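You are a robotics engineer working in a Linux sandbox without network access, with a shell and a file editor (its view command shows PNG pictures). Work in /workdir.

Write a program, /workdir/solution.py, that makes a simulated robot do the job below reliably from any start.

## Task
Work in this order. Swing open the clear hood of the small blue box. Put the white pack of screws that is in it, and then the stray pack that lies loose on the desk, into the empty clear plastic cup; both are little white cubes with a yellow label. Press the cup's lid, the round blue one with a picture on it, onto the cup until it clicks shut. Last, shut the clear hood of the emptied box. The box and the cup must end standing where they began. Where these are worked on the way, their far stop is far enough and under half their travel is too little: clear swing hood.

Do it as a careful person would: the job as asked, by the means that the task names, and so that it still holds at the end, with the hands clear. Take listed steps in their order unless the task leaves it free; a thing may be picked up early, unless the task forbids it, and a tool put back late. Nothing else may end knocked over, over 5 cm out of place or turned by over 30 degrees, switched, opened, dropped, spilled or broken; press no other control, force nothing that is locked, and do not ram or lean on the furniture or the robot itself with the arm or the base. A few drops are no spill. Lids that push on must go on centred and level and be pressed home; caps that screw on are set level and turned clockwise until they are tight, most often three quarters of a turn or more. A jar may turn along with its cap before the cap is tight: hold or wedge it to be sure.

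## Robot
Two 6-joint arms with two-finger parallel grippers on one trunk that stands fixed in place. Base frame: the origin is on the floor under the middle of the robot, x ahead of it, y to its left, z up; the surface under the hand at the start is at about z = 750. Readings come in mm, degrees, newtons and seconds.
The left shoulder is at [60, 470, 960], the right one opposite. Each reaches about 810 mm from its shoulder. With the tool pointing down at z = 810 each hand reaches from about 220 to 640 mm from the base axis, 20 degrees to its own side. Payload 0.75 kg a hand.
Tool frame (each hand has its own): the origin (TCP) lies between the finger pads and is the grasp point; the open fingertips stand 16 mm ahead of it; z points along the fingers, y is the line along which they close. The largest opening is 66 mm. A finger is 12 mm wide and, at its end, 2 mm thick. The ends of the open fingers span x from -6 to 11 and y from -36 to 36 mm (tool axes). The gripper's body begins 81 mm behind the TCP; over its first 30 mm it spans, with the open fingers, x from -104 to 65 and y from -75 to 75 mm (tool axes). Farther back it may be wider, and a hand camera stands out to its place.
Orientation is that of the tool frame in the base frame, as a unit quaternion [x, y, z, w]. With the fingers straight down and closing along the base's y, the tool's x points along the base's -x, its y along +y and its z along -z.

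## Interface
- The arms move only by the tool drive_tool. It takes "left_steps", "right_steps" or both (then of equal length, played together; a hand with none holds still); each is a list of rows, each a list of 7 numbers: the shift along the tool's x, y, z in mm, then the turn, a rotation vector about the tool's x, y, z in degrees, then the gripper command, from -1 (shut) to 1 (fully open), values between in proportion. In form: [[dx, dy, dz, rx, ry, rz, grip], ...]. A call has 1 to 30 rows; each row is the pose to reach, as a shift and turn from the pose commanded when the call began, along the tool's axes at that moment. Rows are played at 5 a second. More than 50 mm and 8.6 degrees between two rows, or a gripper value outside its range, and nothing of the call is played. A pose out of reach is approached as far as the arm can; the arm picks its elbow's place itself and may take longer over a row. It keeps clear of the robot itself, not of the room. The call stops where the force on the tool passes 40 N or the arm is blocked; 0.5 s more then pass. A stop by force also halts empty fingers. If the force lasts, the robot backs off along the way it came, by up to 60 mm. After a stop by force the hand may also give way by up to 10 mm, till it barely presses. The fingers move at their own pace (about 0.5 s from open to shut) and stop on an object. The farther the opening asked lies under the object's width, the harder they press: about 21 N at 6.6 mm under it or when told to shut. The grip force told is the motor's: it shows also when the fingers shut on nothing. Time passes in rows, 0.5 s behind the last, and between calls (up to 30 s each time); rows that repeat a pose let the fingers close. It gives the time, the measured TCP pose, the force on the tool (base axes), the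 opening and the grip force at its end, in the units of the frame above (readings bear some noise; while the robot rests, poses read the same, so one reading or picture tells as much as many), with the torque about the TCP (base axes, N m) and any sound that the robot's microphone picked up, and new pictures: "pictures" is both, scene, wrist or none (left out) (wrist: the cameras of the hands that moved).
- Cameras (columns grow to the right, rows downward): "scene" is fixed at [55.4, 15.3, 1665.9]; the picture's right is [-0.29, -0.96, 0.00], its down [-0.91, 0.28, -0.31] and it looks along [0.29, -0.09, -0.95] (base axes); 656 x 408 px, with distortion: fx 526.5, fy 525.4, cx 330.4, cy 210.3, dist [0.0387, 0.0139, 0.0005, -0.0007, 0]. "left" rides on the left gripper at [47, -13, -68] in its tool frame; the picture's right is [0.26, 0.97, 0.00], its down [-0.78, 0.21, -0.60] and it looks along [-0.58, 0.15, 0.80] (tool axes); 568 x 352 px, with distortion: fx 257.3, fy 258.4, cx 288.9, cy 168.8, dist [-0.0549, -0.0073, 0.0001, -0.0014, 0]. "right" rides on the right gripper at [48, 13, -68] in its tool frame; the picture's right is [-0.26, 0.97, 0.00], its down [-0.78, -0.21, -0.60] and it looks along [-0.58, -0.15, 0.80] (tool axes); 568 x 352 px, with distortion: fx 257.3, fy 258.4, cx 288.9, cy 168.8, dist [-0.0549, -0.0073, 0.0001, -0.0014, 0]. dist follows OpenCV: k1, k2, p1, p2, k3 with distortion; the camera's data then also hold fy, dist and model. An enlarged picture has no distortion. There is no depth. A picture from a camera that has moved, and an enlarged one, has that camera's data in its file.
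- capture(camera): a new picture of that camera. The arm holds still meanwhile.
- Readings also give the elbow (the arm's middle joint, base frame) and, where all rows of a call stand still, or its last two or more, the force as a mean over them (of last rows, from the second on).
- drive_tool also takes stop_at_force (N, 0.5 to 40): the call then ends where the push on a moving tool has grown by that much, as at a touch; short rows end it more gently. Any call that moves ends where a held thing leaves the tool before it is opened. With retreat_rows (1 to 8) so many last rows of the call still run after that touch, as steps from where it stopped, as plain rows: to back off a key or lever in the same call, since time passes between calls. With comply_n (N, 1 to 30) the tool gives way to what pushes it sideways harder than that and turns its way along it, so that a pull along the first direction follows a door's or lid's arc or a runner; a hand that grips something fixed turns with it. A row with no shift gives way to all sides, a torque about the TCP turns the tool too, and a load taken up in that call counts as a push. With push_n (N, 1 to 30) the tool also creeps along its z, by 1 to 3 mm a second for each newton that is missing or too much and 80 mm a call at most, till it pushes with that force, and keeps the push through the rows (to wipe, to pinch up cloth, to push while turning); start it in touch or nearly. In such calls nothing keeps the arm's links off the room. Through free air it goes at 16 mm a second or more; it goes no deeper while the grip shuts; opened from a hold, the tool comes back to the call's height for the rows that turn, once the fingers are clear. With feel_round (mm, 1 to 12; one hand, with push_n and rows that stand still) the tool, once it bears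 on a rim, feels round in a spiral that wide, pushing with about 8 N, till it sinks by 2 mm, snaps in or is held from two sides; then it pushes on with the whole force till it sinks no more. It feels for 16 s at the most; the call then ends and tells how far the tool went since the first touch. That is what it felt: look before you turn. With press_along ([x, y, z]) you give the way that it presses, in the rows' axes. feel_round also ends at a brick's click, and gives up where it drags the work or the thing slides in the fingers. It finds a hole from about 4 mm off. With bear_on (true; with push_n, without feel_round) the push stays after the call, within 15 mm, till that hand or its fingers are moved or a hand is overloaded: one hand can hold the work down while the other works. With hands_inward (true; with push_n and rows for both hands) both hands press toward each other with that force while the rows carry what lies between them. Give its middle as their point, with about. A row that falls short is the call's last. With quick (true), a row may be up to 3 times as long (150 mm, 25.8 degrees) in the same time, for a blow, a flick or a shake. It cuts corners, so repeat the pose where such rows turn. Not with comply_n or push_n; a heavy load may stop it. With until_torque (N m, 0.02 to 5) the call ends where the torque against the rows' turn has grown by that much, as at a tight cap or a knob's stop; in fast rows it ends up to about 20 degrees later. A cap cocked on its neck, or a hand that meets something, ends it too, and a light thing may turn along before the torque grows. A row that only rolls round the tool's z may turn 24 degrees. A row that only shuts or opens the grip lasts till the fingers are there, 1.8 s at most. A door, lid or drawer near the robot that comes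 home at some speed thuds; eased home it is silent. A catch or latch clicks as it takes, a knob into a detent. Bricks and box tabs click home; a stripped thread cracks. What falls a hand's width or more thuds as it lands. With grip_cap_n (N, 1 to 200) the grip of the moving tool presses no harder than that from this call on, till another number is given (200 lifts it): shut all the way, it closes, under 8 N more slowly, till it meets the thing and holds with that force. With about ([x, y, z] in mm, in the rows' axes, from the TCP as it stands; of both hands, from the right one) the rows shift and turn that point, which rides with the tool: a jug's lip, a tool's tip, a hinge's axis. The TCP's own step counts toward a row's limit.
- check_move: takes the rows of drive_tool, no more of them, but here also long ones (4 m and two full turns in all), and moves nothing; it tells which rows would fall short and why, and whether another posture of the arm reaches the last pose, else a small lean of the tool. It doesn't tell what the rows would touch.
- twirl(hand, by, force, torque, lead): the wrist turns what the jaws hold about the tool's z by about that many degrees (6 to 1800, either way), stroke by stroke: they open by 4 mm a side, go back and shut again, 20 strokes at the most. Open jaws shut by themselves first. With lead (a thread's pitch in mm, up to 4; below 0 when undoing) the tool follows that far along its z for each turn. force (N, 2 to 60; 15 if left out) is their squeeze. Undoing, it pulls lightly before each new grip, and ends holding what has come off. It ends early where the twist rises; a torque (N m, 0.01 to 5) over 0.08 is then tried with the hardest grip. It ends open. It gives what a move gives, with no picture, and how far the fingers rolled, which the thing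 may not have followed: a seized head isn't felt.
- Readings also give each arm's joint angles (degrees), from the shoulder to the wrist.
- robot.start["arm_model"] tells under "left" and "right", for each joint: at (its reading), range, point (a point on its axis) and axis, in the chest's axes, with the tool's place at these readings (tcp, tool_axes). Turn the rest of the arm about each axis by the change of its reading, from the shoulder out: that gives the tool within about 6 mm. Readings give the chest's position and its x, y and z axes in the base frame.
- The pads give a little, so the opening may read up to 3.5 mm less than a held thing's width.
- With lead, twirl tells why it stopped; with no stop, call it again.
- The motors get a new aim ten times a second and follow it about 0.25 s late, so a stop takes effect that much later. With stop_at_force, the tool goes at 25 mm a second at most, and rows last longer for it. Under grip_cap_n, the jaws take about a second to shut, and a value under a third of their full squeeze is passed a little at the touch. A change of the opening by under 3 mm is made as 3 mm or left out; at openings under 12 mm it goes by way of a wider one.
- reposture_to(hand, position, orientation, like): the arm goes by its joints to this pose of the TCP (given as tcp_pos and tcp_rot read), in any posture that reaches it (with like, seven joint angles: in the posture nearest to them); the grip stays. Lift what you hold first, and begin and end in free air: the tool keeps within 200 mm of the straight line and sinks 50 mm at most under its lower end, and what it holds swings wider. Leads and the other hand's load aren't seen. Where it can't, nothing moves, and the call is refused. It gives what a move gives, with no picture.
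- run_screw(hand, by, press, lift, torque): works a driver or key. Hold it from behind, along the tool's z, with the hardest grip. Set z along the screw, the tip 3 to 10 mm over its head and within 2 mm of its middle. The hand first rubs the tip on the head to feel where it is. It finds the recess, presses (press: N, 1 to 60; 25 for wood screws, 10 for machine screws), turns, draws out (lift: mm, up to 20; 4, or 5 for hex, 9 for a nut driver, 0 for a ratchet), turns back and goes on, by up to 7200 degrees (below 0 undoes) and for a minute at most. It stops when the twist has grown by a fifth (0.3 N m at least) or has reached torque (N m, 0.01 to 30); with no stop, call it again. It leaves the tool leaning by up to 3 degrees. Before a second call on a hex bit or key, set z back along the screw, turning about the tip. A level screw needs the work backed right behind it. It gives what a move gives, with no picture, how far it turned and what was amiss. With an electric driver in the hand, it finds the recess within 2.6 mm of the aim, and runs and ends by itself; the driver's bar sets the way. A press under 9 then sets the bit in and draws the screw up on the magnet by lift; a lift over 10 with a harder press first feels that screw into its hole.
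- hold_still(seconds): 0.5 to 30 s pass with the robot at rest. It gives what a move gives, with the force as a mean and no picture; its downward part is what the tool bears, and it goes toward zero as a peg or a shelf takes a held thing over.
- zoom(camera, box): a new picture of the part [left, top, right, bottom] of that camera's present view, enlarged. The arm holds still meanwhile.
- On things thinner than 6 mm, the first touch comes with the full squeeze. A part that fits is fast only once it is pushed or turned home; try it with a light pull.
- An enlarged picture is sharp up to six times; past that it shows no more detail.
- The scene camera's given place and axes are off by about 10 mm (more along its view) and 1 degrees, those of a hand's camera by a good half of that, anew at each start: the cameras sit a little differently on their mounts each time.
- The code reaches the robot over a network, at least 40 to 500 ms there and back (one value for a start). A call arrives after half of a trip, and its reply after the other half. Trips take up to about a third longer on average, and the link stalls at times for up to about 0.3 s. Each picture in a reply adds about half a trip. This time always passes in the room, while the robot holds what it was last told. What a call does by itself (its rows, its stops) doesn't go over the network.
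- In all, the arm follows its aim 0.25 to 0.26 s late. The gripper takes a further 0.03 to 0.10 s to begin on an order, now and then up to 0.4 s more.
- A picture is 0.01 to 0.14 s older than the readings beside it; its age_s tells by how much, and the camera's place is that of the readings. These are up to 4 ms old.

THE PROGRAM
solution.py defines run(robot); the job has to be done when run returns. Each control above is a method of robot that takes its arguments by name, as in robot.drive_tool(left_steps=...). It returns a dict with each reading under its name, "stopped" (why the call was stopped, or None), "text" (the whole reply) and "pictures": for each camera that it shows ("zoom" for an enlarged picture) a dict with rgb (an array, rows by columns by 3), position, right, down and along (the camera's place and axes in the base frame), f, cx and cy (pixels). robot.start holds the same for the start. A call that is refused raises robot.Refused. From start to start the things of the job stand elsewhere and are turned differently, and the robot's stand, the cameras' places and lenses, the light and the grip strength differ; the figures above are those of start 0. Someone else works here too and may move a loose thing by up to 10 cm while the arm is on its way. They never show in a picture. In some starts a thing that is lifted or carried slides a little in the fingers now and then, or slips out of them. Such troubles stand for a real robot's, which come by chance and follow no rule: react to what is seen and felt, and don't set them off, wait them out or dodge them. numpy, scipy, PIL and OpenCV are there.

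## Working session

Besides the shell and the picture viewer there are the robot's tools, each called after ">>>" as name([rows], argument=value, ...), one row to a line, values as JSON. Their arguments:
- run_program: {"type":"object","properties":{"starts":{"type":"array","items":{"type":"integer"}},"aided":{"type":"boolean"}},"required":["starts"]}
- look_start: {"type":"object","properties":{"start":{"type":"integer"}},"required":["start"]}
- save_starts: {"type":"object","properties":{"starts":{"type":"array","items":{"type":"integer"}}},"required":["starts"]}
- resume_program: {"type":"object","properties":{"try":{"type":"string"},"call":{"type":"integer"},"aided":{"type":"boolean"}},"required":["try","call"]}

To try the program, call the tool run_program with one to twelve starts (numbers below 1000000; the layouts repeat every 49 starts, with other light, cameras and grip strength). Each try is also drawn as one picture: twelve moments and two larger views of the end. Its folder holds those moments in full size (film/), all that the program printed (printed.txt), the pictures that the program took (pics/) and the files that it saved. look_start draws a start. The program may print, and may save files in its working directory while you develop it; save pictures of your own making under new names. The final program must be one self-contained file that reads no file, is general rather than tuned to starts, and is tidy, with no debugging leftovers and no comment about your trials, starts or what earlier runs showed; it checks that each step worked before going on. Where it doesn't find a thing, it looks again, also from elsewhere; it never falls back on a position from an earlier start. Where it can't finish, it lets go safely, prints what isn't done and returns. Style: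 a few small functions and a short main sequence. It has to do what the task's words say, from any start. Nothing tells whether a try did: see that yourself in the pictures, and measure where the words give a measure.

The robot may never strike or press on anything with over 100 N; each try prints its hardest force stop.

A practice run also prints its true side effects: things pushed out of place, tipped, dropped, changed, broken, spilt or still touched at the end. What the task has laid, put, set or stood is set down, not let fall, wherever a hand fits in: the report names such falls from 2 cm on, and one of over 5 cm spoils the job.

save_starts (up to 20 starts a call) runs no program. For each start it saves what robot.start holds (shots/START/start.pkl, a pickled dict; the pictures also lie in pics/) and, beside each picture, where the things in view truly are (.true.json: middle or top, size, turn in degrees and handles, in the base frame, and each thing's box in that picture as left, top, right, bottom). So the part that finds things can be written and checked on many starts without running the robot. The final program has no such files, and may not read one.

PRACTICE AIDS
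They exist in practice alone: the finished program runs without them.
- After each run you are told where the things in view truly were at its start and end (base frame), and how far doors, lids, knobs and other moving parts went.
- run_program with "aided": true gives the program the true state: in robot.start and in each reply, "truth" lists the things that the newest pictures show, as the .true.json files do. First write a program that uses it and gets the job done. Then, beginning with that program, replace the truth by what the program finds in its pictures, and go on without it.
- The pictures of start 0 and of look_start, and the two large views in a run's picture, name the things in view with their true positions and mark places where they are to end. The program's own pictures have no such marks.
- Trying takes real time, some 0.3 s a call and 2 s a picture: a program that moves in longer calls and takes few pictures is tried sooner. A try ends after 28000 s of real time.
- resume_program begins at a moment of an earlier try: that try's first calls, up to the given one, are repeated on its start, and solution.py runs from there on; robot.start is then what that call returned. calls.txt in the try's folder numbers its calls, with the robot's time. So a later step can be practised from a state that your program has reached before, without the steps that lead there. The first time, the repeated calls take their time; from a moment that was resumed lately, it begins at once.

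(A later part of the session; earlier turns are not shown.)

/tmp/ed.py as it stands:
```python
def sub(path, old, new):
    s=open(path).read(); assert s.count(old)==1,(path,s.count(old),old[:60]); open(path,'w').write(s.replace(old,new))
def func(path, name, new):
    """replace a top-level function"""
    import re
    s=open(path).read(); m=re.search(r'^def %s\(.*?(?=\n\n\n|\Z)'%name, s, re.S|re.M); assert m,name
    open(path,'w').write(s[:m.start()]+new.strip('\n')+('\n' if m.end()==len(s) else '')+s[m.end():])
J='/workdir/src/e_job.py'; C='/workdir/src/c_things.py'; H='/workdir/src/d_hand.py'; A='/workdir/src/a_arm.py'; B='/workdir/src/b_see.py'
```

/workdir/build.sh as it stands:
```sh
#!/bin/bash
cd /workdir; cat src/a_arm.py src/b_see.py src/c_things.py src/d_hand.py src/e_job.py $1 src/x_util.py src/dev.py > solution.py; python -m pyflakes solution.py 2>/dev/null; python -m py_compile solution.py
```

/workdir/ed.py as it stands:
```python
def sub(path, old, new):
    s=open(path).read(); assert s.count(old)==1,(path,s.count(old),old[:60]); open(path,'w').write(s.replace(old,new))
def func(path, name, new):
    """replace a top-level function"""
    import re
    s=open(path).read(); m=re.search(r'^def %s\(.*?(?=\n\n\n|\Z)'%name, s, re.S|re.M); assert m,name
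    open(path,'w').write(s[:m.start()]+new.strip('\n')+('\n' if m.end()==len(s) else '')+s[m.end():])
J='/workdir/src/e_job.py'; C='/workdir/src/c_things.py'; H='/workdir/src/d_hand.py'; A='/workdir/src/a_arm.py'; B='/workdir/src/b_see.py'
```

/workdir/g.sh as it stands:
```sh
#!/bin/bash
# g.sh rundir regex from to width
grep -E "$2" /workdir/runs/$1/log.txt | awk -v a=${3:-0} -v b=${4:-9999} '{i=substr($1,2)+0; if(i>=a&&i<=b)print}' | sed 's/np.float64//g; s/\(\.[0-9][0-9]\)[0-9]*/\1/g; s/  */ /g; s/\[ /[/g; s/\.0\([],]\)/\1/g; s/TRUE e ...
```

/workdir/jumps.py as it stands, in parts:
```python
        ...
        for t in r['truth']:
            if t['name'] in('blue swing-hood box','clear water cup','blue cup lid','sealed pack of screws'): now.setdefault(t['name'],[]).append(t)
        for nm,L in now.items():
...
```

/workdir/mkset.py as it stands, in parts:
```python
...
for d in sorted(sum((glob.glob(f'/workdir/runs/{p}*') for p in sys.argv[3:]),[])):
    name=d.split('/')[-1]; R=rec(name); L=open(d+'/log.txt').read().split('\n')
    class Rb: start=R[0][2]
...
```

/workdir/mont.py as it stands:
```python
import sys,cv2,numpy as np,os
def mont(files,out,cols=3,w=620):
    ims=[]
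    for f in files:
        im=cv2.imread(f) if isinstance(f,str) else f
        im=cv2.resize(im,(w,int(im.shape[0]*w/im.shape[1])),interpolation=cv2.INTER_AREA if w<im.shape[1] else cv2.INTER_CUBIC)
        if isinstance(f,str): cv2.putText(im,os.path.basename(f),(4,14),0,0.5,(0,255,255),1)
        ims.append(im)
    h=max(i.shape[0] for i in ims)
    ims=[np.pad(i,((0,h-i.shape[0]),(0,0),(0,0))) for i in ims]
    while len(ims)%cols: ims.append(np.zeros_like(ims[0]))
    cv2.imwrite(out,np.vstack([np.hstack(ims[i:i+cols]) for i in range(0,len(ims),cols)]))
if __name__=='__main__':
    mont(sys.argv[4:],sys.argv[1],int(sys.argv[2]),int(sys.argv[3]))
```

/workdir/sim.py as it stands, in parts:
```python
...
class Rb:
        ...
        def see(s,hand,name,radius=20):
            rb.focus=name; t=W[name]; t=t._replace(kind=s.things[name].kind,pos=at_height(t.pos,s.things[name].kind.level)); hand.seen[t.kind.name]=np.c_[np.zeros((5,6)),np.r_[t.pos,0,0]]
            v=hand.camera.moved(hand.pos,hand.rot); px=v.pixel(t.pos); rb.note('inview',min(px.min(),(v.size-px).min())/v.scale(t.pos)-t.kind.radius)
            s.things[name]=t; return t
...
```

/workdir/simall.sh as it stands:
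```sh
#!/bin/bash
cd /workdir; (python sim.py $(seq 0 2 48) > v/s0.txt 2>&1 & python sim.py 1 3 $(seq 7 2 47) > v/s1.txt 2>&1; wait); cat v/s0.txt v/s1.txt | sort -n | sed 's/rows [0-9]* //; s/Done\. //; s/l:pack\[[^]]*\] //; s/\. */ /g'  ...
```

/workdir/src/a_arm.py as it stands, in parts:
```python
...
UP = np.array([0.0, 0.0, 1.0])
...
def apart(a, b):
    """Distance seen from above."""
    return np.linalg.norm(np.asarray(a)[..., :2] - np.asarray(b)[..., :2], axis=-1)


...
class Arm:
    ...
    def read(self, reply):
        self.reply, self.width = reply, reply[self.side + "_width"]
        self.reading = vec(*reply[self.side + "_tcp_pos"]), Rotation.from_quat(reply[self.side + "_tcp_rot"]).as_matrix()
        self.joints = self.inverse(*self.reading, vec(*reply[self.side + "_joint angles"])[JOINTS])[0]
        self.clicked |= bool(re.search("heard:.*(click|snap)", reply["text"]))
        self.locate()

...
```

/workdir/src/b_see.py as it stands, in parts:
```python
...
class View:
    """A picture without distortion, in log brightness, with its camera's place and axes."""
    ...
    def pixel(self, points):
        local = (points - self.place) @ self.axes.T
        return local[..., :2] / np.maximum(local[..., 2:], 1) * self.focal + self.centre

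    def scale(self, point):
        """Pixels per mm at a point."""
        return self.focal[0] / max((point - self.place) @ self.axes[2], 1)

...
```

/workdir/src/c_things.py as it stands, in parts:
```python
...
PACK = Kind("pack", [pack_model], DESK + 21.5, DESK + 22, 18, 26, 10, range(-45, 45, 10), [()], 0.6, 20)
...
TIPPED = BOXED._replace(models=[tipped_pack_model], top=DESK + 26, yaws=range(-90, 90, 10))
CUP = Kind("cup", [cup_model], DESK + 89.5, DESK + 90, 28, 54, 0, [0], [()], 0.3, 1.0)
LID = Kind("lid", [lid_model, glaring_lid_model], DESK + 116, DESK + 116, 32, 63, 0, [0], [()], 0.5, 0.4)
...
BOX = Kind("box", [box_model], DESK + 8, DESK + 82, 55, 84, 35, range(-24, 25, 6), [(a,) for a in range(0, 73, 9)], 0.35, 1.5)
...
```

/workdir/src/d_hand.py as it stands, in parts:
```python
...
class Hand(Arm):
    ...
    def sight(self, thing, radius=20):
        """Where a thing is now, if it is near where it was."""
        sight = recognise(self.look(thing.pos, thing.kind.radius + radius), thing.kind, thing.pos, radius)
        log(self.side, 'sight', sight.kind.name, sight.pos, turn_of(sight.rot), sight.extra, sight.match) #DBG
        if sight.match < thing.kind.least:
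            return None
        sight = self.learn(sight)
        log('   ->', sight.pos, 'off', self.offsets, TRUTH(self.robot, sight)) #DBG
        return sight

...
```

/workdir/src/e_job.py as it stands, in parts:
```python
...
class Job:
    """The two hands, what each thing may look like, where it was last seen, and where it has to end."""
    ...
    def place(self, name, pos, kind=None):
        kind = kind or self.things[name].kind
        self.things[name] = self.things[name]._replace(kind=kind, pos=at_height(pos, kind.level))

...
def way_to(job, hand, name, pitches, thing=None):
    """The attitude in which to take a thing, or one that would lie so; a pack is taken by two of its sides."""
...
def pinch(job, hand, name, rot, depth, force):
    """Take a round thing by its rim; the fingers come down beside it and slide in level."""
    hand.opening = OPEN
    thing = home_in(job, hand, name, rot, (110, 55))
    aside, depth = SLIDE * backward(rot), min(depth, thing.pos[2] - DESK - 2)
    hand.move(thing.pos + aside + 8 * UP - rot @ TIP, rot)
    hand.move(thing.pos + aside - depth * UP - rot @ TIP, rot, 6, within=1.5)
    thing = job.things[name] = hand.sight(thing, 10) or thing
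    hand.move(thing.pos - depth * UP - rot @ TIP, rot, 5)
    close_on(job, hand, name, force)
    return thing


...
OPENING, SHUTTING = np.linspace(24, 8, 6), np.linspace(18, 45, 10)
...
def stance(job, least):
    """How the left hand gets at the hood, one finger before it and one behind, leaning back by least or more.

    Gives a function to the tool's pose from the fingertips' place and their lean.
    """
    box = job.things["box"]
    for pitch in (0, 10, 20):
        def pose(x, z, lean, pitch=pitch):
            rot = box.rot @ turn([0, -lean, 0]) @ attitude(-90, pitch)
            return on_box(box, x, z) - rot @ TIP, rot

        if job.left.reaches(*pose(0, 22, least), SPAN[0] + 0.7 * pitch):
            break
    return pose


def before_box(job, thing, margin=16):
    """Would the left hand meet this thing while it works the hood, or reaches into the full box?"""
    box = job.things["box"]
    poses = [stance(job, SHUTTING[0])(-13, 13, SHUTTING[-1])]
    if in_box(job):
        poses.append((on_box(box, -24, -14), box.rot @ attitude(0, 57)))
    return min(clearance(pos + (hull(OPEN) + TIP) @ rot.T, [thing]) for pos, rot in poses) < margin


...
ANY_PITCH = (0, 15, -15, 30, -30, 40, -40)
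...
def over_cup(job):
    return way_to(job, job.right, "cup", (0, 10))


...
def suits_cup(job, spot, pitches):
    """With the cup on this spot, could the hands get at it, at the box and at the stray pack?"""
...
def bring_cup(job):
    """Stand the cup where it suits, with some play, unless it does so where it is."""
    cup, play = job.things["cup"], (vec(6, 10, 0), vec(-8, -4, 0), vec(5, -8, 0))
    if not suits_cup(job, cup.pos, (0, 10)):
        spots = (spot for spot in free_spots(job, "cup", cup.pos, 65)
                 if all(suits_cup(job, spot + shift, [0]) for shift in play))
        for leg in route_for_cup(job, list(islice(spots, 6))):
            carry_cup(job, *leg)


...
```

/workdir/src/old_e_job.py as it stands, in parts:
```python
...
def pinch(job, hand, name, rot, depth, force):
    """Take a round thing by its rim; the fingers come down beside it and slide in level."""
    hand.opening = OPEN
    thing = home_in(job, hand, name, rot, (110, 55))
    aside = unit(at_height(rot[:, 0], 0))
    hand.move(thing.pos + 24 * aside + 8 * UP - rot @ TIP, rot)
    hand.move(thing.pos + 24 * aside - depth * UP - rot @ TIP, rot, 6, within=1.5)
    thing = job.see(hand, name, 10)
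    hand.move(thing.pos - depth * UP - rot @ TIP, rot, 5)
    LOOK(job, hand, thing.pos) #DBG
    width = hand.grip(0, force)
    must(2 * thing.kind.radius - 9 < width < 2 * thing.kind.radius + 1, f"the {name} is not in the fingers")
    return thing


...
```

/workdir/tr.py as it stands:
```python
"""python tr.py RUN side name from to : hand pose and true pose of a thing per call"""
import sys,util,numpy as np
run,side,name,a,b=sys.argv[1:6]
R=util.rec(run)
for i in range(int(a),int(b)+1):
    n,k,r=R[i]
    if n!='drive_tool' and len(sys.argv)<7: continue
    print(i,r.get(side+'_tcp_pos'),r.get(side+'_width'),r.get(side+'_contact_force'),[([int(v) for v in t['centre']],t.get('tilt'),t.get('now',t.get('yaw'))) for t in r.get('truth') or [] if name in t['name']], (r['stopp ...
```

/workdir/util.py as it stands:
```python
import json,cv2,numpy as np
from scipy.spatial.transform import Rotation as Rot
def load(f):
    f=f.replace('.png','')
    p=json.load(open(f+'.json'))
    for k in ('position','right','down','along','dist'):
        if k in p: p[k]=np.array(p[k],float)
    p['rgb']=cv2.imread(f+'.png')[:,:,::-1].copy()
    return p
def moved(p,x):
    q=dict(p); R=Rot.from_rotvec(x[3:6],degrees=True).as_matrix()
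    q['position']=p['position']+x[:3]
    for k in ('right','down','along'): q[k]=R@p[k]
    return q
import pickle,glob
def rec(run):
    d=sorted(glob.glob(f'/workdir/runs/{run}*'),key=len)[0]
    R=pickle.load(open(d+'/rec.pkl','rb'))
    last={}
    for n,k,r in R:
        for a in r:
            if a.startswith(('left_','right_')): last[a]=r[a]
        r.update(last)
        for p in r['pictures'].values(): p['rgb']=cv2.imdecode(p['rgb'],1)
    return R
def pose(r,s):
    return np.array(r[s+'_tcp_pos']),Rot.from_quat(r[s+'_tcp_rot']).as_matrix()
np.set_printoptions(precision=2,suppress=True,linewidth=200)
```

```bash
cd /workdir && ./g.sh 032_start44 "sight cup|survey cup|incup|TROUBLE" 103 402 130 | cut -c1-130; echo; cat runs/02[3-9]*/log.txt runs/03*/log.txt | grep -A1 -E "(left|right) sight cup" | grep -v "^--" | paste - - | grep "\->" | sed -E 's/.*\[\] ([0-9.]+)\t.*err \[([^]]*)\].*/\1 \2/' | awk '{d=sqrt($2*$2+$3*$3); if(d<25) print $1}' | sort -n | awk '{a[NR]=$1} END{print NR, a[1],a[2],a[3],a[4],a[5],a[int(NR*.05)],a[int(NR*.2)],a[int(NR/2)]}'; cat runs/02[3-9]*/log.txt runs/03*/log.txt | grep -E "(left|right) sight cup" | awk '$NF<0.45' | cut -c1-90
```

```text
[115] survey cup 839.5 [497.8 -178.8 839.9] [17.7 18.9 21.2 21.5 22.8 47.3] e [25.8 -54.8] 
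[130] right sight cup [529.7 -182. 840.6] [-0.4 0.2 -0. ] [] 0.33
[179] right sight cup [561.7 -162.6 842.3] [-3.4 1.1 0. ] [] 0.29
[179] TROUBLE the cup is not where it was [('hood', 72, [509, 75, 788]), ('screws', [519, -196, 923], 15), ('cup', [472, -124, 774
[198] survey cup 839.5 [497.1 -178.6 840. ] [17.5 21.9 24.4 27.1 31.8 46.9] e [28.1 -53.6] 
[230] survey cup 839.5 [568.8 -59.3 840.2] [27.2 28.5 29.2 30.9 33. 37.7] e [99.8 65.7] 
[230] TROUBLE a thing is not to be seen [('hood', 72, [509, 75, 788]), ('screws', [553, -123, 763], 90), ('cup', [469, -125, 774],
[265] survey cup 839.5 [592.3 -183.5 839.7] [27.9 31.1 32.2 36.3 39.2 40.7] e [123.3 -58.5] 
[282] right sight cup [569.5 -177.3 839.9] [2.1 -2.7 -0. ] [] 0.34
[286] TROUBLE the pack is not where it was [('hood', 72, [509, 75, 788]), ('screws', [553, -123, 763], 90), ('cup', [469, -125, 77
[298] survey cup 839.5 [497.8 -178. 839.7] [17.6 21.8 22.7 28.8 31.8 44. ] e [28.8 -53. ] 
[330] survey cup 839.5 [634.5 -190.6 841. ] [28.7 29.3 29.6 31.5 37.4 38.1] e [165.5 -65.6] 
[347] right sight cup [603.7 -176.1 838.9] [0.3 -2.1 -0. ] [] 0.23
[347] TROUBLE the cup is not where it was [('hood', 72, [509, 75, 788]), ('screws', [553, -123, 763], 90), ('cup', [469, -125, 774
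[382] survey cup 839.5 [633.9 -191.2 841.4] [29.2 30.8 30.9 35.9 36.2 40.2] e [164.9 -66.2] 
[399] right sight cup [635.4 -173.6 836.6] [2.3 -1.8 0.1] [] 0.27
[399] TROUBLE the cup is not where it was [('hood', 72, [509, 75, 788]), ('screws', [553, -123, 763], 90), ('cup', [469, -125, 774

292 0.34 0.35 0.35 0.37 0.37 0.41 0.5 0.63
[39] right sight cup [339.3 121.7 839.7] [ 0.3 -0.2  0. ] [] 0.43
[41] right sight cup [397.9 124.5 840. ] [-0.2 -1.1 -0. ] [] 0.4
[50] right sight cup [383.9 -25.5 838.6] [ 0.6  0.  -0. ] [] 0.39
[165] right sight cup [386.9 -24.6 840.2] [-0.3  0.6 -0. ] [] 0.38
[167] right sight cup [387.4 -24.2 839.1] [-0.3  0.4 -0. ] [] 0.41
[115] right sight cup [437.4 -19.4 842.2] [ 1.5  0.  -0.1] [] 0.43
[117] right sight cup [435.1 -23.1 839.9] [ 0.8 -0.2 -0. ] [] 0.42
[158] right sight cup [433.7 -26.8 839.4] [ 1.8 -2.9  0. ] [] 0.38
[160] right sight cup [432.2 -28.  839.7] [-1.6  1.8 -0.1] [] 0.34
[87] right sight cup [391.4  33.8 839.4] [ 2.2 -2.8  0. ] [] 0.18
[32] right sight cup [389.3 123.3 838.3] [-3.3 -3.8  0.1] [] 0.35
[34] right sight cup [385.4 131.3 837.2] [-1.8  0.3  0.2] [] 0.39
[39] right sight cup [388.8 130.1 838.8] [-6.7  2.4 -0.3] [] 0.35
[72] right sight cup [386.4 142.3 836.1] [ 0.2 -0.6 -0.1] [] 0.43
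[74] right sight cup [392.  144.1 835.7] [-1.2  1.  -0.1] [] 0.44
[80] right sight cup [396.7 140.1 837. ] [-0.3  0.7  0. ] [] 0.37
[89] right sight cup [412.7 -14.2 837.2] [ 1.  -0.8  0. ] [] 0.43
[148] right sight cup [246.2 -25.1 838.2] [-0.5  0.2  0. ] [] 0.44
[129] right sight cup [360.5   2.9 841.9] [ 0.1  0.8 -0.1] [] 0.37
[157] right sight cup [358.7   4.6 839.9] [-0.1  0.8 -0. ] [] 0.38
[142] right sight cup [ 447.8 -176.4  837.7] [-2.4  1.   0.1] [] 0.41
[136] right sight cup [ 437.8 -138.1  839.6] [ 0.5 -0.4  0. ] [] 0.4
[34] left sight cup [355.9 115.8 841.8] [-0.3 -2.1 -0.1] [] 0.08
[207] right sight cup [394.  -37.5 839. ] [-1.2 -0.2  0. ] [] 0.43
[151] right sight cup [367.3 -13.3 840.2] [-0.4  0.1 -0. ] [] 0.43
[102] right sight cup [430.7 -50.5 840.4] [-0.3 -1.1 -0. ] [] 0.18
[130] right sight cup [ 529.7 -182.   840.6] [-0.4  0.2 -0. ] [] 0.33
[179] right sight cup [ 561.7 -162.6  842.3] [-3.4  1.1  0. ] [] 0.29
[282] right sight cup [ 569.5 -177.3  839.9] [ 2.1 -2.7 -0. ] [] 0.34
[347] right sight cup [ 603.7 -176.1  838.9] [ 0.3 -2.1 -0. ] [] 0.23
[399] right sight cup [ 635.4 -173.6  836.6] [ 2.3 -1.8  0.1] [] 0.27
```

```bash
cd /workdir && sed -i "s/    name=d.split('\/')\[-1\]; R=rec(name)/    if not os.path.exists(d+'\/rec.pkl'): continue\n    name=d.split('\/')[-1]; R=rec(name)/" mkset.py && python mkset.py cup /tmp/cup.pkl 023 024 025 026 030 031 032 && python - <<'E'
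from dv import *
import pickle
S=pickle.load(open('/tmp/cup.pkl','rb'))
def ok(s):
    c=[t for t in s['truth'] or [] if t['name']=='clear water cup']
    return c and c[0]['tilt']<3 and apart(c[0]['centre'],s['near'])<25
G=sorted([s for s in S if ok(s)],key=lambda s:s['match'])
ims=[]; seen=set()
for s in G[:40]+G[150::40]:
    if s['run'] in seen or len(ims)==9: continue
    seen.add(s['run']); v=View(s['pic']); c=v.pixel(s['near']-25*UP); h=52*v.scale(s['near'])
    im=cv2.getRectSubPix(np.ascontiguousarray(s['pic']['rgb'][...,::-1]),(int(2*h),int(2*h)),tuple(map(float,c)))
    im=cv2.resize(im,(400,400),interpolation=cv2.INTER_CUBIC); im=np.clip(im*1.3,0,255).astype(np.uint8)
    cv2.putText(im,f"{s['run'][1:]} {s['i']} {s['match']}",(5,18),0,.55,(0,255,255),1); ims.append(im)
cv2.imwrite('v/a.png',np.vstack([np.hstack(ims[k:k+3]) for k in (0,3,6)]))
E
```

```text
248
```

View /workdir/v/a.png

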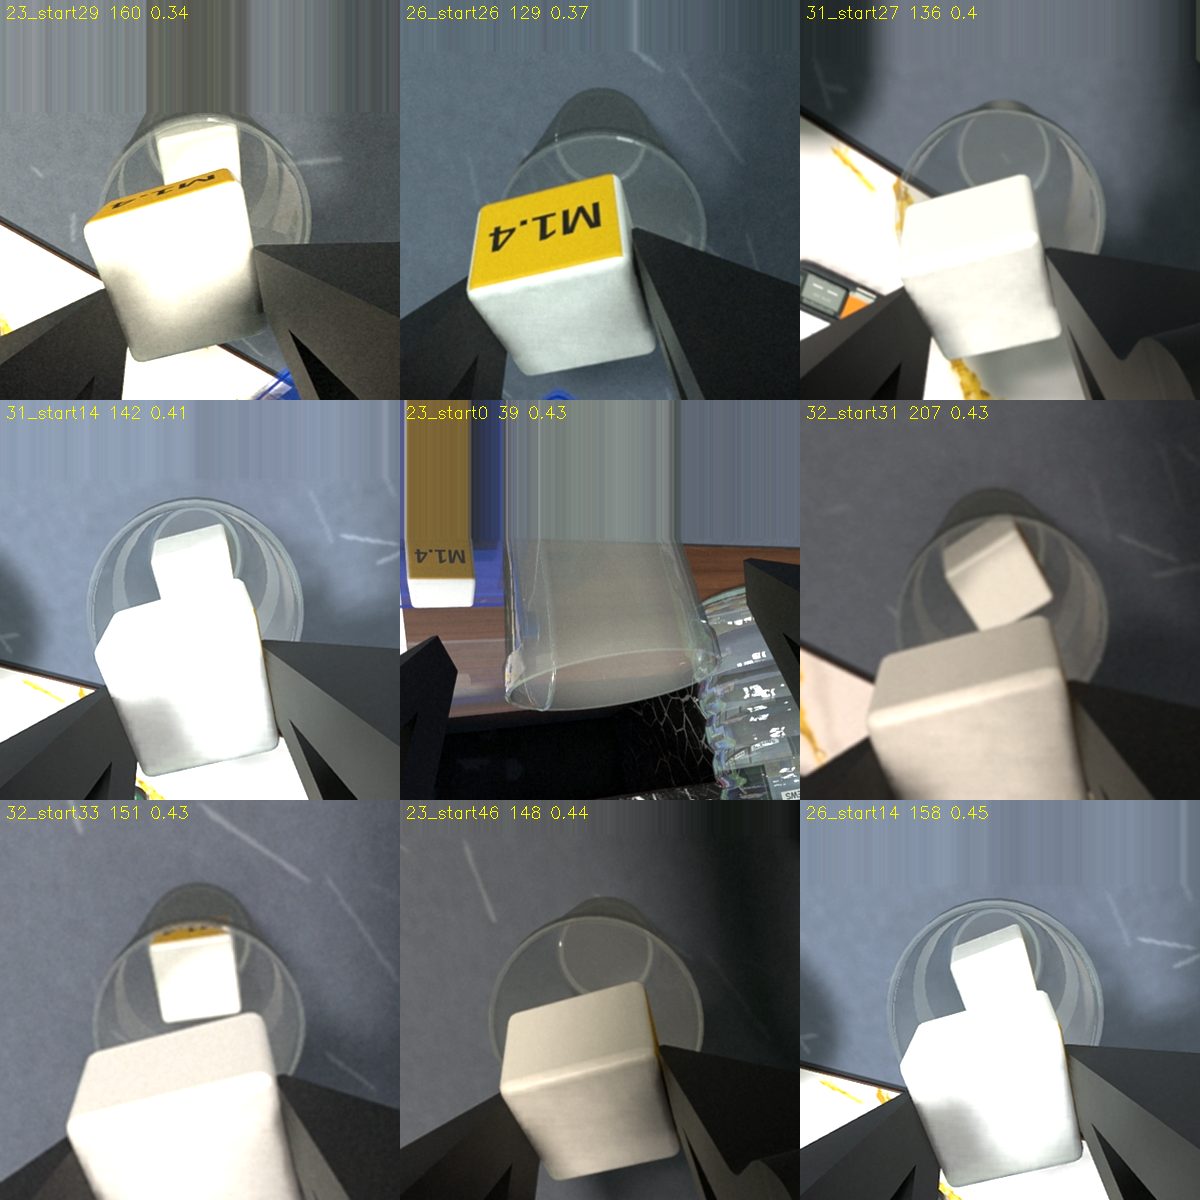

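```bash
cd /workdir && cat > tc.py <<'E'
from dv import *
import pickle
from multiprocessing import Pool
S=pickle.load(open('/tmp/cup.pkl','rb'))
def ok(s):
    c=[t for t in s['truth'] or [] if t['name']=='clear water cup']
    return c and c[0]['tilt']<3 and apart(c[0]['centre'],s['near'])<25
def held(s): return any('screws' in t['name'] and t['centre'][2]>850 for t in s['truth'])
G=[s for s in S if ok(s)]
print('empty',sorted((s['match'],s['run'][1:],s['i']) for s in G if not held(s))[:10])
print('held',sorted(s['match'] for s in G if held(s))[:10])
E
python tc.py; cat runs/02[3-9]*/log.txt runs/03*/log.txt | grep "survey cup" | sed -E 's/.* ([0-9.]+) ?\] TRUE err \[([^]]*)\].*/\1 \2/' | awk 'NF==3{printf "%s/%d ", $1, sqrt($2*$2+$3*$3)}' | tr ' ' '\n' | sort -n | head -24 | tr '\n' ' '
```

```text
empty [(0.43, '23_start0', 39), (0.47, '31_start22', 37), (0.48, '23_start0', 34), (0.48, '23_start0', 48), (0.48, '32_start44', 37), (0.51, '31_start27', 37), (0.51, '32_start31', 69), (0.51, '32_start44', 34), (0.52, '23_start29', 171), (0.53, '30_start11', 169)]
held [0.34, 0.37, 0.38, 0.38, 0.4, 0.41, 0.42, 0.43, 0.43, 0.43]
37.7/119 38.1/178 40.2/177 40.7/136 44./60 46.9/60 47.3/60 57.9/3 59.7/8 60.1/1 60.1/6 60.2/8 60.3/1 61.5/20 62.1/20 63./16 63.1/16 63.5/3 63.6/23 64./2 64.3/25 64.5/9 64.5/9 64.5/9 
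```

```bash
cd /workdir && python - <<'E'
exec(open('/workdir/ed.py').read())
sub(C,'0, [0], [()], 0.3, 1.0)','0, [0], [()], 0.4, 1.0)')
sub(H,'''        """Where a thing is now, if it is near where it was."""
''','''        """Where a thing is now, if it is near where it was; less of it shows past a load, or right at the fingers."""
''')
sub(H,'if sight.match < thing.kind.least:','if sight.match < thing.kind.least * (0.7 if self.load or radius <= 10 else 1):')
sub(J,'thing = job.things[name] = hand.sight(thing, 10) or thing','thing = job.see(hand, name, 10)')
E
./build.sh; python - <<'E'
import sim
from sim import *
rb=Rb(44); job=Job(rb)
for b,c in (((530.4,81.9),(440.4,-58.1)),((526.4,84.1),(439.3,-56))):
    job.things={'box':S(BOX,b,0,[0]),'lid':S(LID,[489,-242]),'cup':S(CUP,c),'stray':S(PACK,[330,-153],-21)}
    p=stance(job,SHUTTING[0])(-13,13,45)
    print(suits_cup(job,job.things['cup'].pos,(0,10)),over_cup(job) is not None,np.degrees(np.arcsin(p[1][2,0])),[m for m in range(0,60,2) if not before_box(job,job.things['cup'],m)][-1:],[way_to(job,h,'stray',ANY_PITCH) is not None for h in (job.left,job.right)])
E
./g.sh 032_start44 "survey|sight box" 0 95 120 | cut -c1-100
```

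```text
False True -2.4807813633043567e-15 [10] [False, True]
False True -2.4807813633043567e-15 [10] [False, True]
[15] survey box 758.0 [519.7 90. 757.9] [13.4 15.2 18.2 20.3 57.6 58.2] e [-2.3 15. ] -0.0
[15] survey lid 866.0 [474.1 -234.4 867.3] [23.4 24.5 24.6 35. 35. 77. ] e [-5.9 15.6] 
[15] survey cup 839.5 [436.4 45.7 838.4] [18.1 22.8 22.9 28.4 44.6 74.6] e [-1.6 15.7] 
[15] survey stray 771.5 [316.9 -143.2 771.4] [44.1 48.5 65.9 66.9 86.4 86.4] e [-4.1 17.8] 
[19] left sight box [512.1 75.3 756.5] [-0.8 3.6 -1.5] [1.2] 0.66
[21] left sight box [522.8 77.3 757.4] [0. 1.6 -2.4] [2.1] 0.64
[55] left sight box [531.7 84.7 758.7] [-0.2 0.6 0.6] [2.2] 0.65
[57] left sight box [531.6 84.4 757.9] [-0.1 0.5 0.6] [1.5] 0.63
[74] left sight box [531.4 81.9 757.4] [-0.1 5.1 -0.5] [11.2] 0.65
[83] left sight box [526.5 84.3 758.1] [0.2 0.4 0.2] [66.] 0.56
[92] left sight box [526.5 84.1 758.1] [0.4 0. 0.3] [72.9] 0.57
```

```bash
cd /workdir && python - <<'E'
exec(open('/workdir/ed.py').read())
sub(J,'    for pitch in (0, 10, 20):\n        def pose','    for pitch in range(0, 21, 2):\n        def pose')
sub(J,'def before_box(job, thing, margin=16):','def before_box(job, thing, margin):')
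func(J,'suits_cup','''def suits_cup(job, spot, pitches, margin):
    """With the cup on this spot, could the hands get at it, at the box and at the stray pack?"""
    trial = copy(job)
    trial.things = dict(job.things)
    trial.place("cup", spot)
    if before_box(job, trial.things["cup"], margin) or way_to(trial, job.right, "cup", pitches) is None:
        return False
    return "stray" not in job.things or any(way_to(trial, hand, "stray", ANY_PITCH) is not None for hand in (job.right, job.left))''')
sub(J,'suits_cup(job, cup.pos, (0, 10))','suits_cup(job, cup.pos, (0, 10), 14)')
sub(J,'suits_cup(job, spot + shift, [0])','suits_cup(job, spot + shift, [0], 20)')
E
./build.sh; ./simall.sh | cut -c1-170 | head -60
```

```text
0 cup181r20 cup113r0late cup107l0late | 
1 cup72r0 cup71r0late | 
2 cup60r10 r:stray[-150 -380 ] cup60r10late | jump -18 hi/home_in/travel
3 | elbow 38 shut_cup/lay/lay_lid
6 | elbow 40 put/put_in_cup/take_pack
10 cup34r0 cup34r0back | 
11 cup110r0 cup109r0late | elbow 42 put/put_in_cup/take_pack
15 cup97r0 cup97r0late | 
20 cup51r10 cup51r10late | 
22 cup102r10 cup102r10late | elbow 38 put/put_in_cup/take_pack
24 cup102r30 cup102r30back | 
26 cup143l0 cup143l0late | elbow 39 return_cup/cc/carry_cup
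27 cup215r20 cup215r20late | 
29 r:stray[-130 -400 ] | 
31 cup168l10 cup168l10late | elbow 42 bring_cup/cc/carry_cup
33 cup57l0 cup57l0late | elbow 38 return_cup/cc/carry_cup; stray 4 release/grip/grip
36 cup68r0 r:stray[-170 -340 ] cup68r0late | elbow 37 cc/carry_cup/release
37 r:stray[-150 -280 ] | 
38 cup188l10 cup200r0 r:stray[-130 -240 ] cup200r0late cup187l20late | elbow 41 bring_cup/cc/carry_cup
39 cup74l0 cup74l0late | elbow 42 put/put_in_cup/take_pack
40 cup22r0 cup21r0late | 
41 cup113l0 cup113l0late | lid 7 put/put_in_cup/take_pack
44 cup115r20 cup115r20late | elbow 38 put/put_in_cup/take_pack
46 cup39r0 l:stray[ -50 -200 ] cup38r0late | elbow 41 put_in_cup/move_pack/take_pack; lid 7 sd/set_down/travel; stray 7 sd/set_down/travel
48 cup152r0 cup151r0late | 
```

>>> run_program(starts=[44,17,32,35,41,48,21,30], aided=true)

```text
start 44: the program ran to its end; ended at 709 s after 342 calls; force stops 0; side effects: none; picture: runs/033_start44/film.png
truly, at the start (base frame, mm): clear swing hood middle [518.0, 75.0, 803.0], turned to -0.0 degrees (shut 0.0, open 72.0); sealed pack of screws middle [517.0, 75.0, 765.0], turned -90.0 degrees; clear water cup middle [438.0, 30.0, 795.0], turned -109.0 degrees; sealed pack of screws middle [321.0, -161.0, 761.0], turned 159.0 degrees; large water bottle middle [588.0, 279.0, 907.0], turned -50.0 degrees; blue cup lid middle [480.0, -250.0, 863.0], turned -90.0 degrees; blue swing-hood box middle [529.0, 75.0, 772.0], turned -90.0 degrees; white talc bottle middle [480.0, -250.0, 803.0], turned -90.0 degrees; red precision screwdriver middle [659.0, -46.0, 754.0], turned -131.0 degrees
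truly, at the end (base frame, mm): clear swing hood middle [515.0, 77.0, 803.0], turned to -0.0 degrees (shut 0.0, open 72.0); sealed pack of screws middle [441.0, 34.0, 780.0], turned -135.0 degrees; clear water cup middle [440.0, 33.0, 795.0], turned -109.0 degrees; large water bottle middle [588.0, 279.0, 907.0], turned -50.0 degrees; black head mount plate middle [574.0, -495.0, 758.0], turned -86.0 degrees; short side strap middle [572.0, -459.0, 757.0]; white talc bottle cap middle [480.0, -250.0, 855.0], turned -90.0 degrees; light blue taped cable middle [586.0, -653.0, 713.0]
truly, parts that move: clear swing hood turns from 0 (shut) to 72 (open) degrees: -0 at the start, -0 to 72 on the way, -0 at the end; watch bracelet end turns from 0 (shut) to 100 (open) degrees: -0 at the start, -0 to -0 on the way, -0 at the end
Trouble: the pack is not where it was
Done.

start 17: the program ran to its end; ended at 416 s after 225 calls; force stops 0; side effects: none; picture: runs/033_start17/film.png
truly, at the start (base frame, mm): clear swing hood middle [568.0, 175.0, 803.0], turned to -0.0 degrees (shut 0.0, open 72.0); sealed pack of screws middle [567.0, 175.0, 765.0], turned -90.0 degrees; clear water cup middle [383.0, 14.0, 795.0], turned 16.0 degrees; sealed pack of screws middle [305.0, -22.0, 761.0], turned 14.0 degrees; blue cup lid middle [530.0, -150.0, 863.0], turned -90.0 degrees; white talc bottle middle [530.0, -150.0, 803.0], turned -90.0 degrees; blue bottle cap middle [638.0, 379.0, 1061.0], turned -50.0 degrees; large water bottle middle [638.0, 379.0, 907.0], turned -50.0 degrees; blue swing-hood box middle [579.0, 175.0, 772.0], turned -90.0 degrees; loudspeaker module middle [634.0, -68.0, 755.0], turned -87.0 degrees; white phone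 battery middle [683.0, -46.0, 755.0], turned -87.0 degrees; used tissue wad middle [696.0, -101.0, 753.0]
truly, at the end (base frame, mm): clear swing hood middle [565.0, 177.0, 803.0], turned to -0.0 degrees (shut 0.0, open 72.0); clear water cup middle [382.0, 15.0, 795.0], turned 18.0 degrees; sealed pack of screws middle [381.0, 12.0, 802.0], turned 64.0 degrees; blue bottle cap middle [638.0, 379.0, 1061.0], turned -50.0 degrees; large water bottle middle [638.0, 379.0, 907.0], turned -50.0 degrees
truly, parts that move: clear swing hood turns from 0 (shut) to 72 (open) degrees: -0 at the start, -0 to 72 on the way, -0 at the end; watch bracelet end turns from 0 (shut) to 100 (open) degrees: -0 at the start, -0 to -0 on the way, -0 at the end
Done.

start 32: the program ran to its end; ended at 534 s after 278 calls; force stops 0; side effects: none; picture: runs/033_start32/film.png
truly, at the start (base frame, mm): clear swing hood middle [468.0, 125.0, 803.0], turned to -0.0 degrees (shut 0.0, open 72.0); sealed pack of screws middle [467.0, 125.0, 765.0], turned -90.0 degrees; clear water cup middle [316.0, -211.0, 795.0], turned -62.0 degrees; sealed pack of screws middle [445.0, -295.0, 761.0], turned 64.0 degrees; blue cup lid middle [430.0, -200.0, 863.0], turned -90.0 degrees; blue bottle cap middle [538.0, 329.0, 1061.0], turned -50.0 degrees; white talc bottle middle [430.0, -200.0, 803.0], turned -90.0 degrees; blue swing-hood box middle [479.0, 125.0, 772.0], turned -90.0 degrees; large water bottle middle [538.0, 329.0, 907.0], turned -50.0 degrees
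truly, at the end (base frame, mm): clear swing hood middle [466.0, 124.0, 803.0], turned to -0.0 degrees (shut 0.0, open 72.0); sealed pack of screws middle [315.0, -213.0, 781.0], turned 136.0 degrees; clear water cup middle [314.0, -212.0, 795.0], turned -57.0 degrees; blue bottle cap middle [538.0, 329.0, 1061.0], turned -50.0 degrees; large water bottle middle [538.0, 329.0, 907.0], turned -50.0 degrees; black head mount plate middle [524.0, -444.0, 758.0], turned -86.0 degrees; short side strap middle [522.0, -409.0, 757.0]; light blue taped cable middle [536.0, -603.0, 713.0]; black head strap middle [568.0, -446.0, 759.0]; blue cup lid middle [314.0, -212.0, 840.0], turned -90.0 degrees
truly, parts that move: clear swing hood turns from 0 (shut) to 72 (open) degrees: -0 at the start, -0 to 72 on the way, -0 at the end; watch bracelet end turns from 0 (shut) to 100 (open) degrees: -0 at the start, -0 to -0 on the way, -0 at the end
Trouble: the pack is not where it was
Done.

start 35: the program ran to its end; ended at 553 s after 271 calls; force stops 0; side effects: none; picture: runs/033_start35/film.png
truly, at the start (base frame, mm): clear swing hood middle [468.0, 25.0, 803.0], turned to -0.0 degrees (shut 0.0, open 72.0); sealed pack of screws middle [467.0, 25.0, 765.0], turned -90.0 degrees; clear water cup middle [440.0, -211.0, 795.0], turned -7.0 degrees; sealed pack of screws middle [329.0, -297.0, 761.0], turned 155.0 degrees; blue bottle cap middle [538.0, 229.0, 1061.0], turned -50.0 degrees; blue cup lid middle [430.0, -300.0, 863.0], turned -90.0 degrees; large water bottle middle [538.0, 229.0, 907.0], turned -50.0 degrees; blue swing-hood box middle [479.0, 25.0, 772.0], turned -90.0 degrees; white talc bottle middle [430.0, -300.0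, 803.0], turned -90.0 degrees
truly, at the end (base frame, mm): clear swing hood middle [467.0, 28.0, 803.0], turned to -0.0 degrees (shut 0.0, open 72.0); clear water cup middle [438.0, -212.0, 795.0], turned -7.0 degrees; black head mount plate middle [524.0, -545.0, 758.0], turned -86.0 degrees; white talc bottle cap middle [430.0, -300.0, 855.0], turned -90.0 degrees; short side strap middle [522.0, -509.0, 757.0]; large water bottle middle [538.0, 229.0, 907.0], turned -50.0 degrees; black head strap middle [568.0, -547.0, 759.0]; white talc bottle middle [430.0, -300.0, 803.0], turned -90.0 degrees; light blue taped cable middle [536.0, -703.0, 713.0]
truly, parts that move: clear swing hood turns from 0 (shut) to 72 (open) degrees: -0 at the start, -0 to 72 on the way, -0 at the end; watch bracelet end turns from 0 (shut) to 100 (open) degrees: -0 at the start, -0 to -0 on the way, -0 at the end
Trouble: the pack is not where it was
Done.

start 41: the program ran to its end; ended at 490 s after 278 calls; force stops 0; side effects: none; picture: runs/033_start41/film.png
truly, at the start (base frame, mm): clear swing hood middle [518.0, 125.0, 803.0], turned to -0.0 degrees (shut 0.0, open 72.0); sealed pack of screws middle [517.0, 125.0, 765.0], turned -90.0 degrees; clear water cup middle [341.0, 98.0, 795.0], turned 123.0 degrees; sealed pack of screws middle [396.0, -215.0, 761.0], turned -11.0 degrees; blue cup lid middle [480.0, -200.0, 863.0], turned -90.0 degrees; blue bottle cap middle [588.0, 329.0, 1061.0], turned -50.0 degrees; white talc bottle middle [480.0, -200.0, 803.0], turned -90.0 degrees; large water bottle middle [588.0, 329.0, 907.0], turned -50.0 degrees; blue swing-hood box middle [529.0, 125.0, 772.0], turned -90.0 degrees; loudspeaker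 module middle [584.0, -118.0, 755.0], turned -87.0 degrees
truly, at the end (base frame, mm): clear swing hood middle [519.0, 126.0, 803.0], turned to 0.0 degrees (shut 0.0, open 72.0); sealed pack of screws middle [341.0, 97.0, 780.0], turned -119.0 degrees; clear water cup middle [341.0, 97.0, 795.0], turned 121.0 degrees; blue bottle cap middle [588.0, 329.0, 1061.0], turned -50.0 degrees; large water bottle middle [588.0, 329.0, 907.0], turned -50.0 degrees; blue cup lid middle [341.0, 97.0, 840.0], turned -72.0 degrees; black head mount plate middle [574.0, -444.0, 758.0], turned -86.0 degrees
truly, parts that move: clear swing hood turns from 0 (shut) to 72 (open) degrees: -0 at the start, -0 to 72 on the way, 0 at the end; watch bracelet end turns from 0 (shut) to 100 (open) degrees: -0 at the start, -0 to -0 on the way, -0 at the end
Done.

start 48: the program ran to its end; ended at 591 s after 289 calls; force stops 0; side effects: none; picture: runs/033_start48/film.png
truly, at the start (base frame, mm): clear swing hood middle [418.0, 125.0, 803.0], turned to -0.0 degrees (shut 0.0, open 72.0); sealed pack of screws middle [417.0, 125.0, 765.0], turned -90.0 degrees; clear water cup middle [224.0, 47.0, 795.0], turned 128.0 degrees; sealed pack of screws middle [302.0, -123.0, 761.0], turned -113.0 degrees; blue cup lid middle [380.0, -200.0, 863.0], turned -90.0 degrees; blue bottle cap middle [488.0, 329.0, 1061.0], turned -50.0 degrees; white talc bottle middle [380.0, -200.0, 803.0], turned -90.0 degrees; loudspeaker module middle [484.0, -118.0, 755.0], turned -87.0 degrees; white phone battery middle [533.0, -96.0, 755.0], turned -87.0 degrees; large water bottle middle [488.0, 329.0, 907.0], turned -50.0 degrees; opened grey phone middle [547.0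, -95.0, 753.0], turned -87.0 degrees; used tissue wad middle [546.0, -151.0, 753.0]; red precision screwdriver middle [559.0, 4.0, 754.0], turned -131.0 degrees; blue swing-hood box middle [429.0, 125.0, 772.0], turned -90.0 degrees; black main board middle [596.0, -92.0, 755.0], turned -87.0 degrees; green main board middle [566.0, -250.0, 755.0], turned 112.0 degrees
truly, at the end (base frame, mm): clear swing hood middle [414.0, 122.0, 803.0], turned to -0.0 degrees (shut 0.0, open 72.0); sealed pack of screws middle [222.0, 44.0, 780.0], turned -109.0 degrees; clear water cup middle [222.0, 43.0, 795.0], turned 136.0 degrees; sealed pack of screws middle [221.0, 45.0, 802.0], turned -31.0 degrees; large water bottle middle [488.0, 329.0, 907.0], turned -50.0 degrees; black head mount plate middle [474.0, -445.0, 758.0], turned -86.0 degrees; light blue taped cable middle [486.0, -603.0, 713.0]; short side strap middle [472.0, -409.0, 757.0]; black head strap middle [518.0, -447.0, 759.0]; blue cup lid middle [222.0, 43.0, 840.0], turned -75.0 degrees; white talc bottle cap middle [380.0, -200.0, 855.0], turned -90.0 degrees
truly, parts that move: clear swing hood turns from 0 (shut) to 72 (open) degrees: -0 at the start, -0 to 72 on the way, -0 at the end; watch bracelet end turns from 0 (shut) to 100 (open) degrees: -0 at the start, -0 to -0 on the way, -0 at the end; warmer switch slides from 0 (shut) to 16 (open) mm: -0 at the start, -0 to -0 on the way, -0 at the end
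Done.

start 21: the program ran to its end; ended at 581 s after 273 calls; force stops 0; side effects: none; picture: runs/033_start21/film.png
truly, at the start (base frame, mm): clear swing hood middle [518.0, 25.0, 803.0], turned to -0.0 degrees (shut 0.0, open 72.0); sealed pack of screws middle [517.0, 25.0, 765.0], turned -90.0 degrees; clear water cup middle [494.0, -132.0, 795.0], turned 92.0 degrees; sealed pack of screws middle [373.0, -368.0, 761.0], turned 169.0 degrees; blue cup lid middle [480.0, -300.0, 863.0], turned -90.0 degrees; white talc bottle middle [480.0, -300.0, 803.0], turned -90.0 degrees; large water bottle middle [588.0, 229.0, 907.0], turned -50.0 degrees; blue swing-hood box middle [529.0, 25.0, 772.0], turned -90.0 degrees; loudspeaker module middle [584.0, -218.0, 755.0], turned -87.0 degrees; short side strap middle [572.0, -509.0, 757.0]; used tissue wad middle [646.0, -251.0, 753.0]; white phone battery middle [633.0, -196.0, 755.0], turned -87.0 degrees; green main board middle [666.0, -350.0, 755.0], turned 112.0 degrees; black head mount plate middle [574.0, -544.0, 758.0], turned -86.0 degrees; opened grey phone middle [647.0, -195.0, 753.0], turned -87.0 degrees; red precision screwdriver middle [659.0, -96.0, 754.0], turned -131.0 degrees
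truly, at the end (base frame, mm): clear swing hood middle [517.0, 29.0, 803.0], turned to -0.0 degrees (shut 0.0, open 72.0); clear water cup middle [494.0, -132.0, 795.0], turned 89.0 degrees; white talc bottle cap middle [480.0, -300.0, 855.0], turned -90.0 degrees; black head mount plate middle [574.0, -544.0, 758.0], turned -86.0 degrees; large water bottle middle [588.0, 229.0, 907.0], turned -50.0 degrees; short side strap middle [572.0, -509.0, 757.0]; white talc bottle middle [480.0, -300.0, 803.0], turned -90.0 degrees; black head strap middle [618.0, -546.0, 759.0]
truly, parts that move: clear swing hood turns from 0 (shut) to 72 (open) degrees: -0 at the start, -0 to 72 on the way, -0 at the end; watch bracelet end turns from 0 (shut) to 100 (open) degrees: -0 at the start, -0 to -0 on the way, -0 at the end
Trouble: the pack is not where it was
Done.

start 30: the program ran to its end; ended at 496 s after 248 calls; force stops 0; side effects: none; picture: runs/033_start30/film.png
truly, at the start (base frame, mm): clear swing hood middle [518.0, 25.0, 803.0], turned to -0.0 degrees (shut 0.0, open 72.0); sealed pack of screws middle [517.0, 25.0, 765.0], turned -90.0 degrees; clear water cup middle [457.0, -217.0, 795.0], turned -51.0 degrees; sealed pack of screws middle [355.0, -293.0, 761.0], turned 66.0 degrees; warmer switch middle [537.0, 664.0, 783.0], slid to -0.0 (shut 0.0, open 16.0); blue cup lid middle [480.0, -300.0, 863.0], turned -90.0 degrees; screen warmer middle [620.0, 730.0, 785.0], turned -90.0 degrees; white talc bottle middle [480.0, -300.0, 803.0], turned -90.0 degrees
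truly, at the end (base frame, mm): clear swing hood middle [524.0, 25.0, 803.0], turned to 0.0 degrees (shut 0.0, open 72.0); clear water cup middle [458.0, -220.0, 795.0], turned -53.0 degrees; blue bottle cap middle [588.0, 229.0, 1061.0], turned -50.0 degrees; white talc bottle cap middle [480.0, -300.0, 855.0], turned -90.0 degrees; black head mount plate middle [574.0, -545.0, 758.0], turned -86.0 degrees; short side strap middle [572.0, -509.0, 757.0]; large water bottle middle [588.0, 229.0, 907.0], turned -50.0 degrees; white talc bottle middle [480.0, -300.0, 803.0], turned -90.0 degrees; warmer switch middle [537.0, 664.0, 783.0], slid to -0.0 (shut 0.0, open 16.0); black head strap middle [618.0, -547.0, 759.0]
truly, parts that move: clear swing hood turns from 0 (shut) to 72 (open) degrees: -0 at the start, -0 to 72 on the way, 0 at the end; warmer switch slides from 0 (shut) to 16 (open) mm: -0 at the start, -0 to -0 on the way, -0 at the end; watch bracelet end turns from 0 (shut) to 100 (open) degrees: -0 at the start, -0 to -0 on the way, -0 at the end
Done.
```

```bash
cd /workdir; python au.py 033
```

```text
033_start17 lift 0 tilt {'lid': 2} off {'box': 3} lid [([0, -1, 47], 1)] press ['16'] ['179:snap', '216:click'] []
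033_start21 lift 1.0 tilt {'lid': 3} off {'box': 5} lid [([0, 0, 46], 1)] press ['19'] ['226:snap', '264:click'] [('107', 'the pack is not where it was ')]
033_start30 lift 0 tilt {'cup': 3} off {'cup': 3, 'box': 6} lid [([0, 1, 46], 1)] press ['16'] ['201:snap', '239:click'] []
033_start32 lift 0 tilt {} off {'cup': 2, 'box': 2} lid [([0, 0, 46], 0)] press ['12'] ['230:snap', '269:click'] [('108', 'the pack is not where it was ')]
033_start35 lift 0 tilt {} off {'cup': 2, 'box': 3} lid [([-1, 0, 46], 0)] press ['12'] ['224:snap', '262:click'] [('108', 'the pack is not where it was ')]
033_start41 lift 0 tilt {} off {} lid [([0, 0, 46], 0)] press ['4'] ['210:snap', '250:click'] []
033_start44 lift 1.0 tilt {} off {'cup': 3, 'box': 3} lid [([0, 1, 46], 1)] press ['12'] ['269:snap', '308:click'] [('129', 'the pack is not where it was ')]
033_start48 lift 0 tilt {'cup': 2, 'lid': 2} off {'cup': 4, 'box': 5} lid [([0, -2, 46], 1)] press ['16'] ['217:snap', '255:click'] []
```

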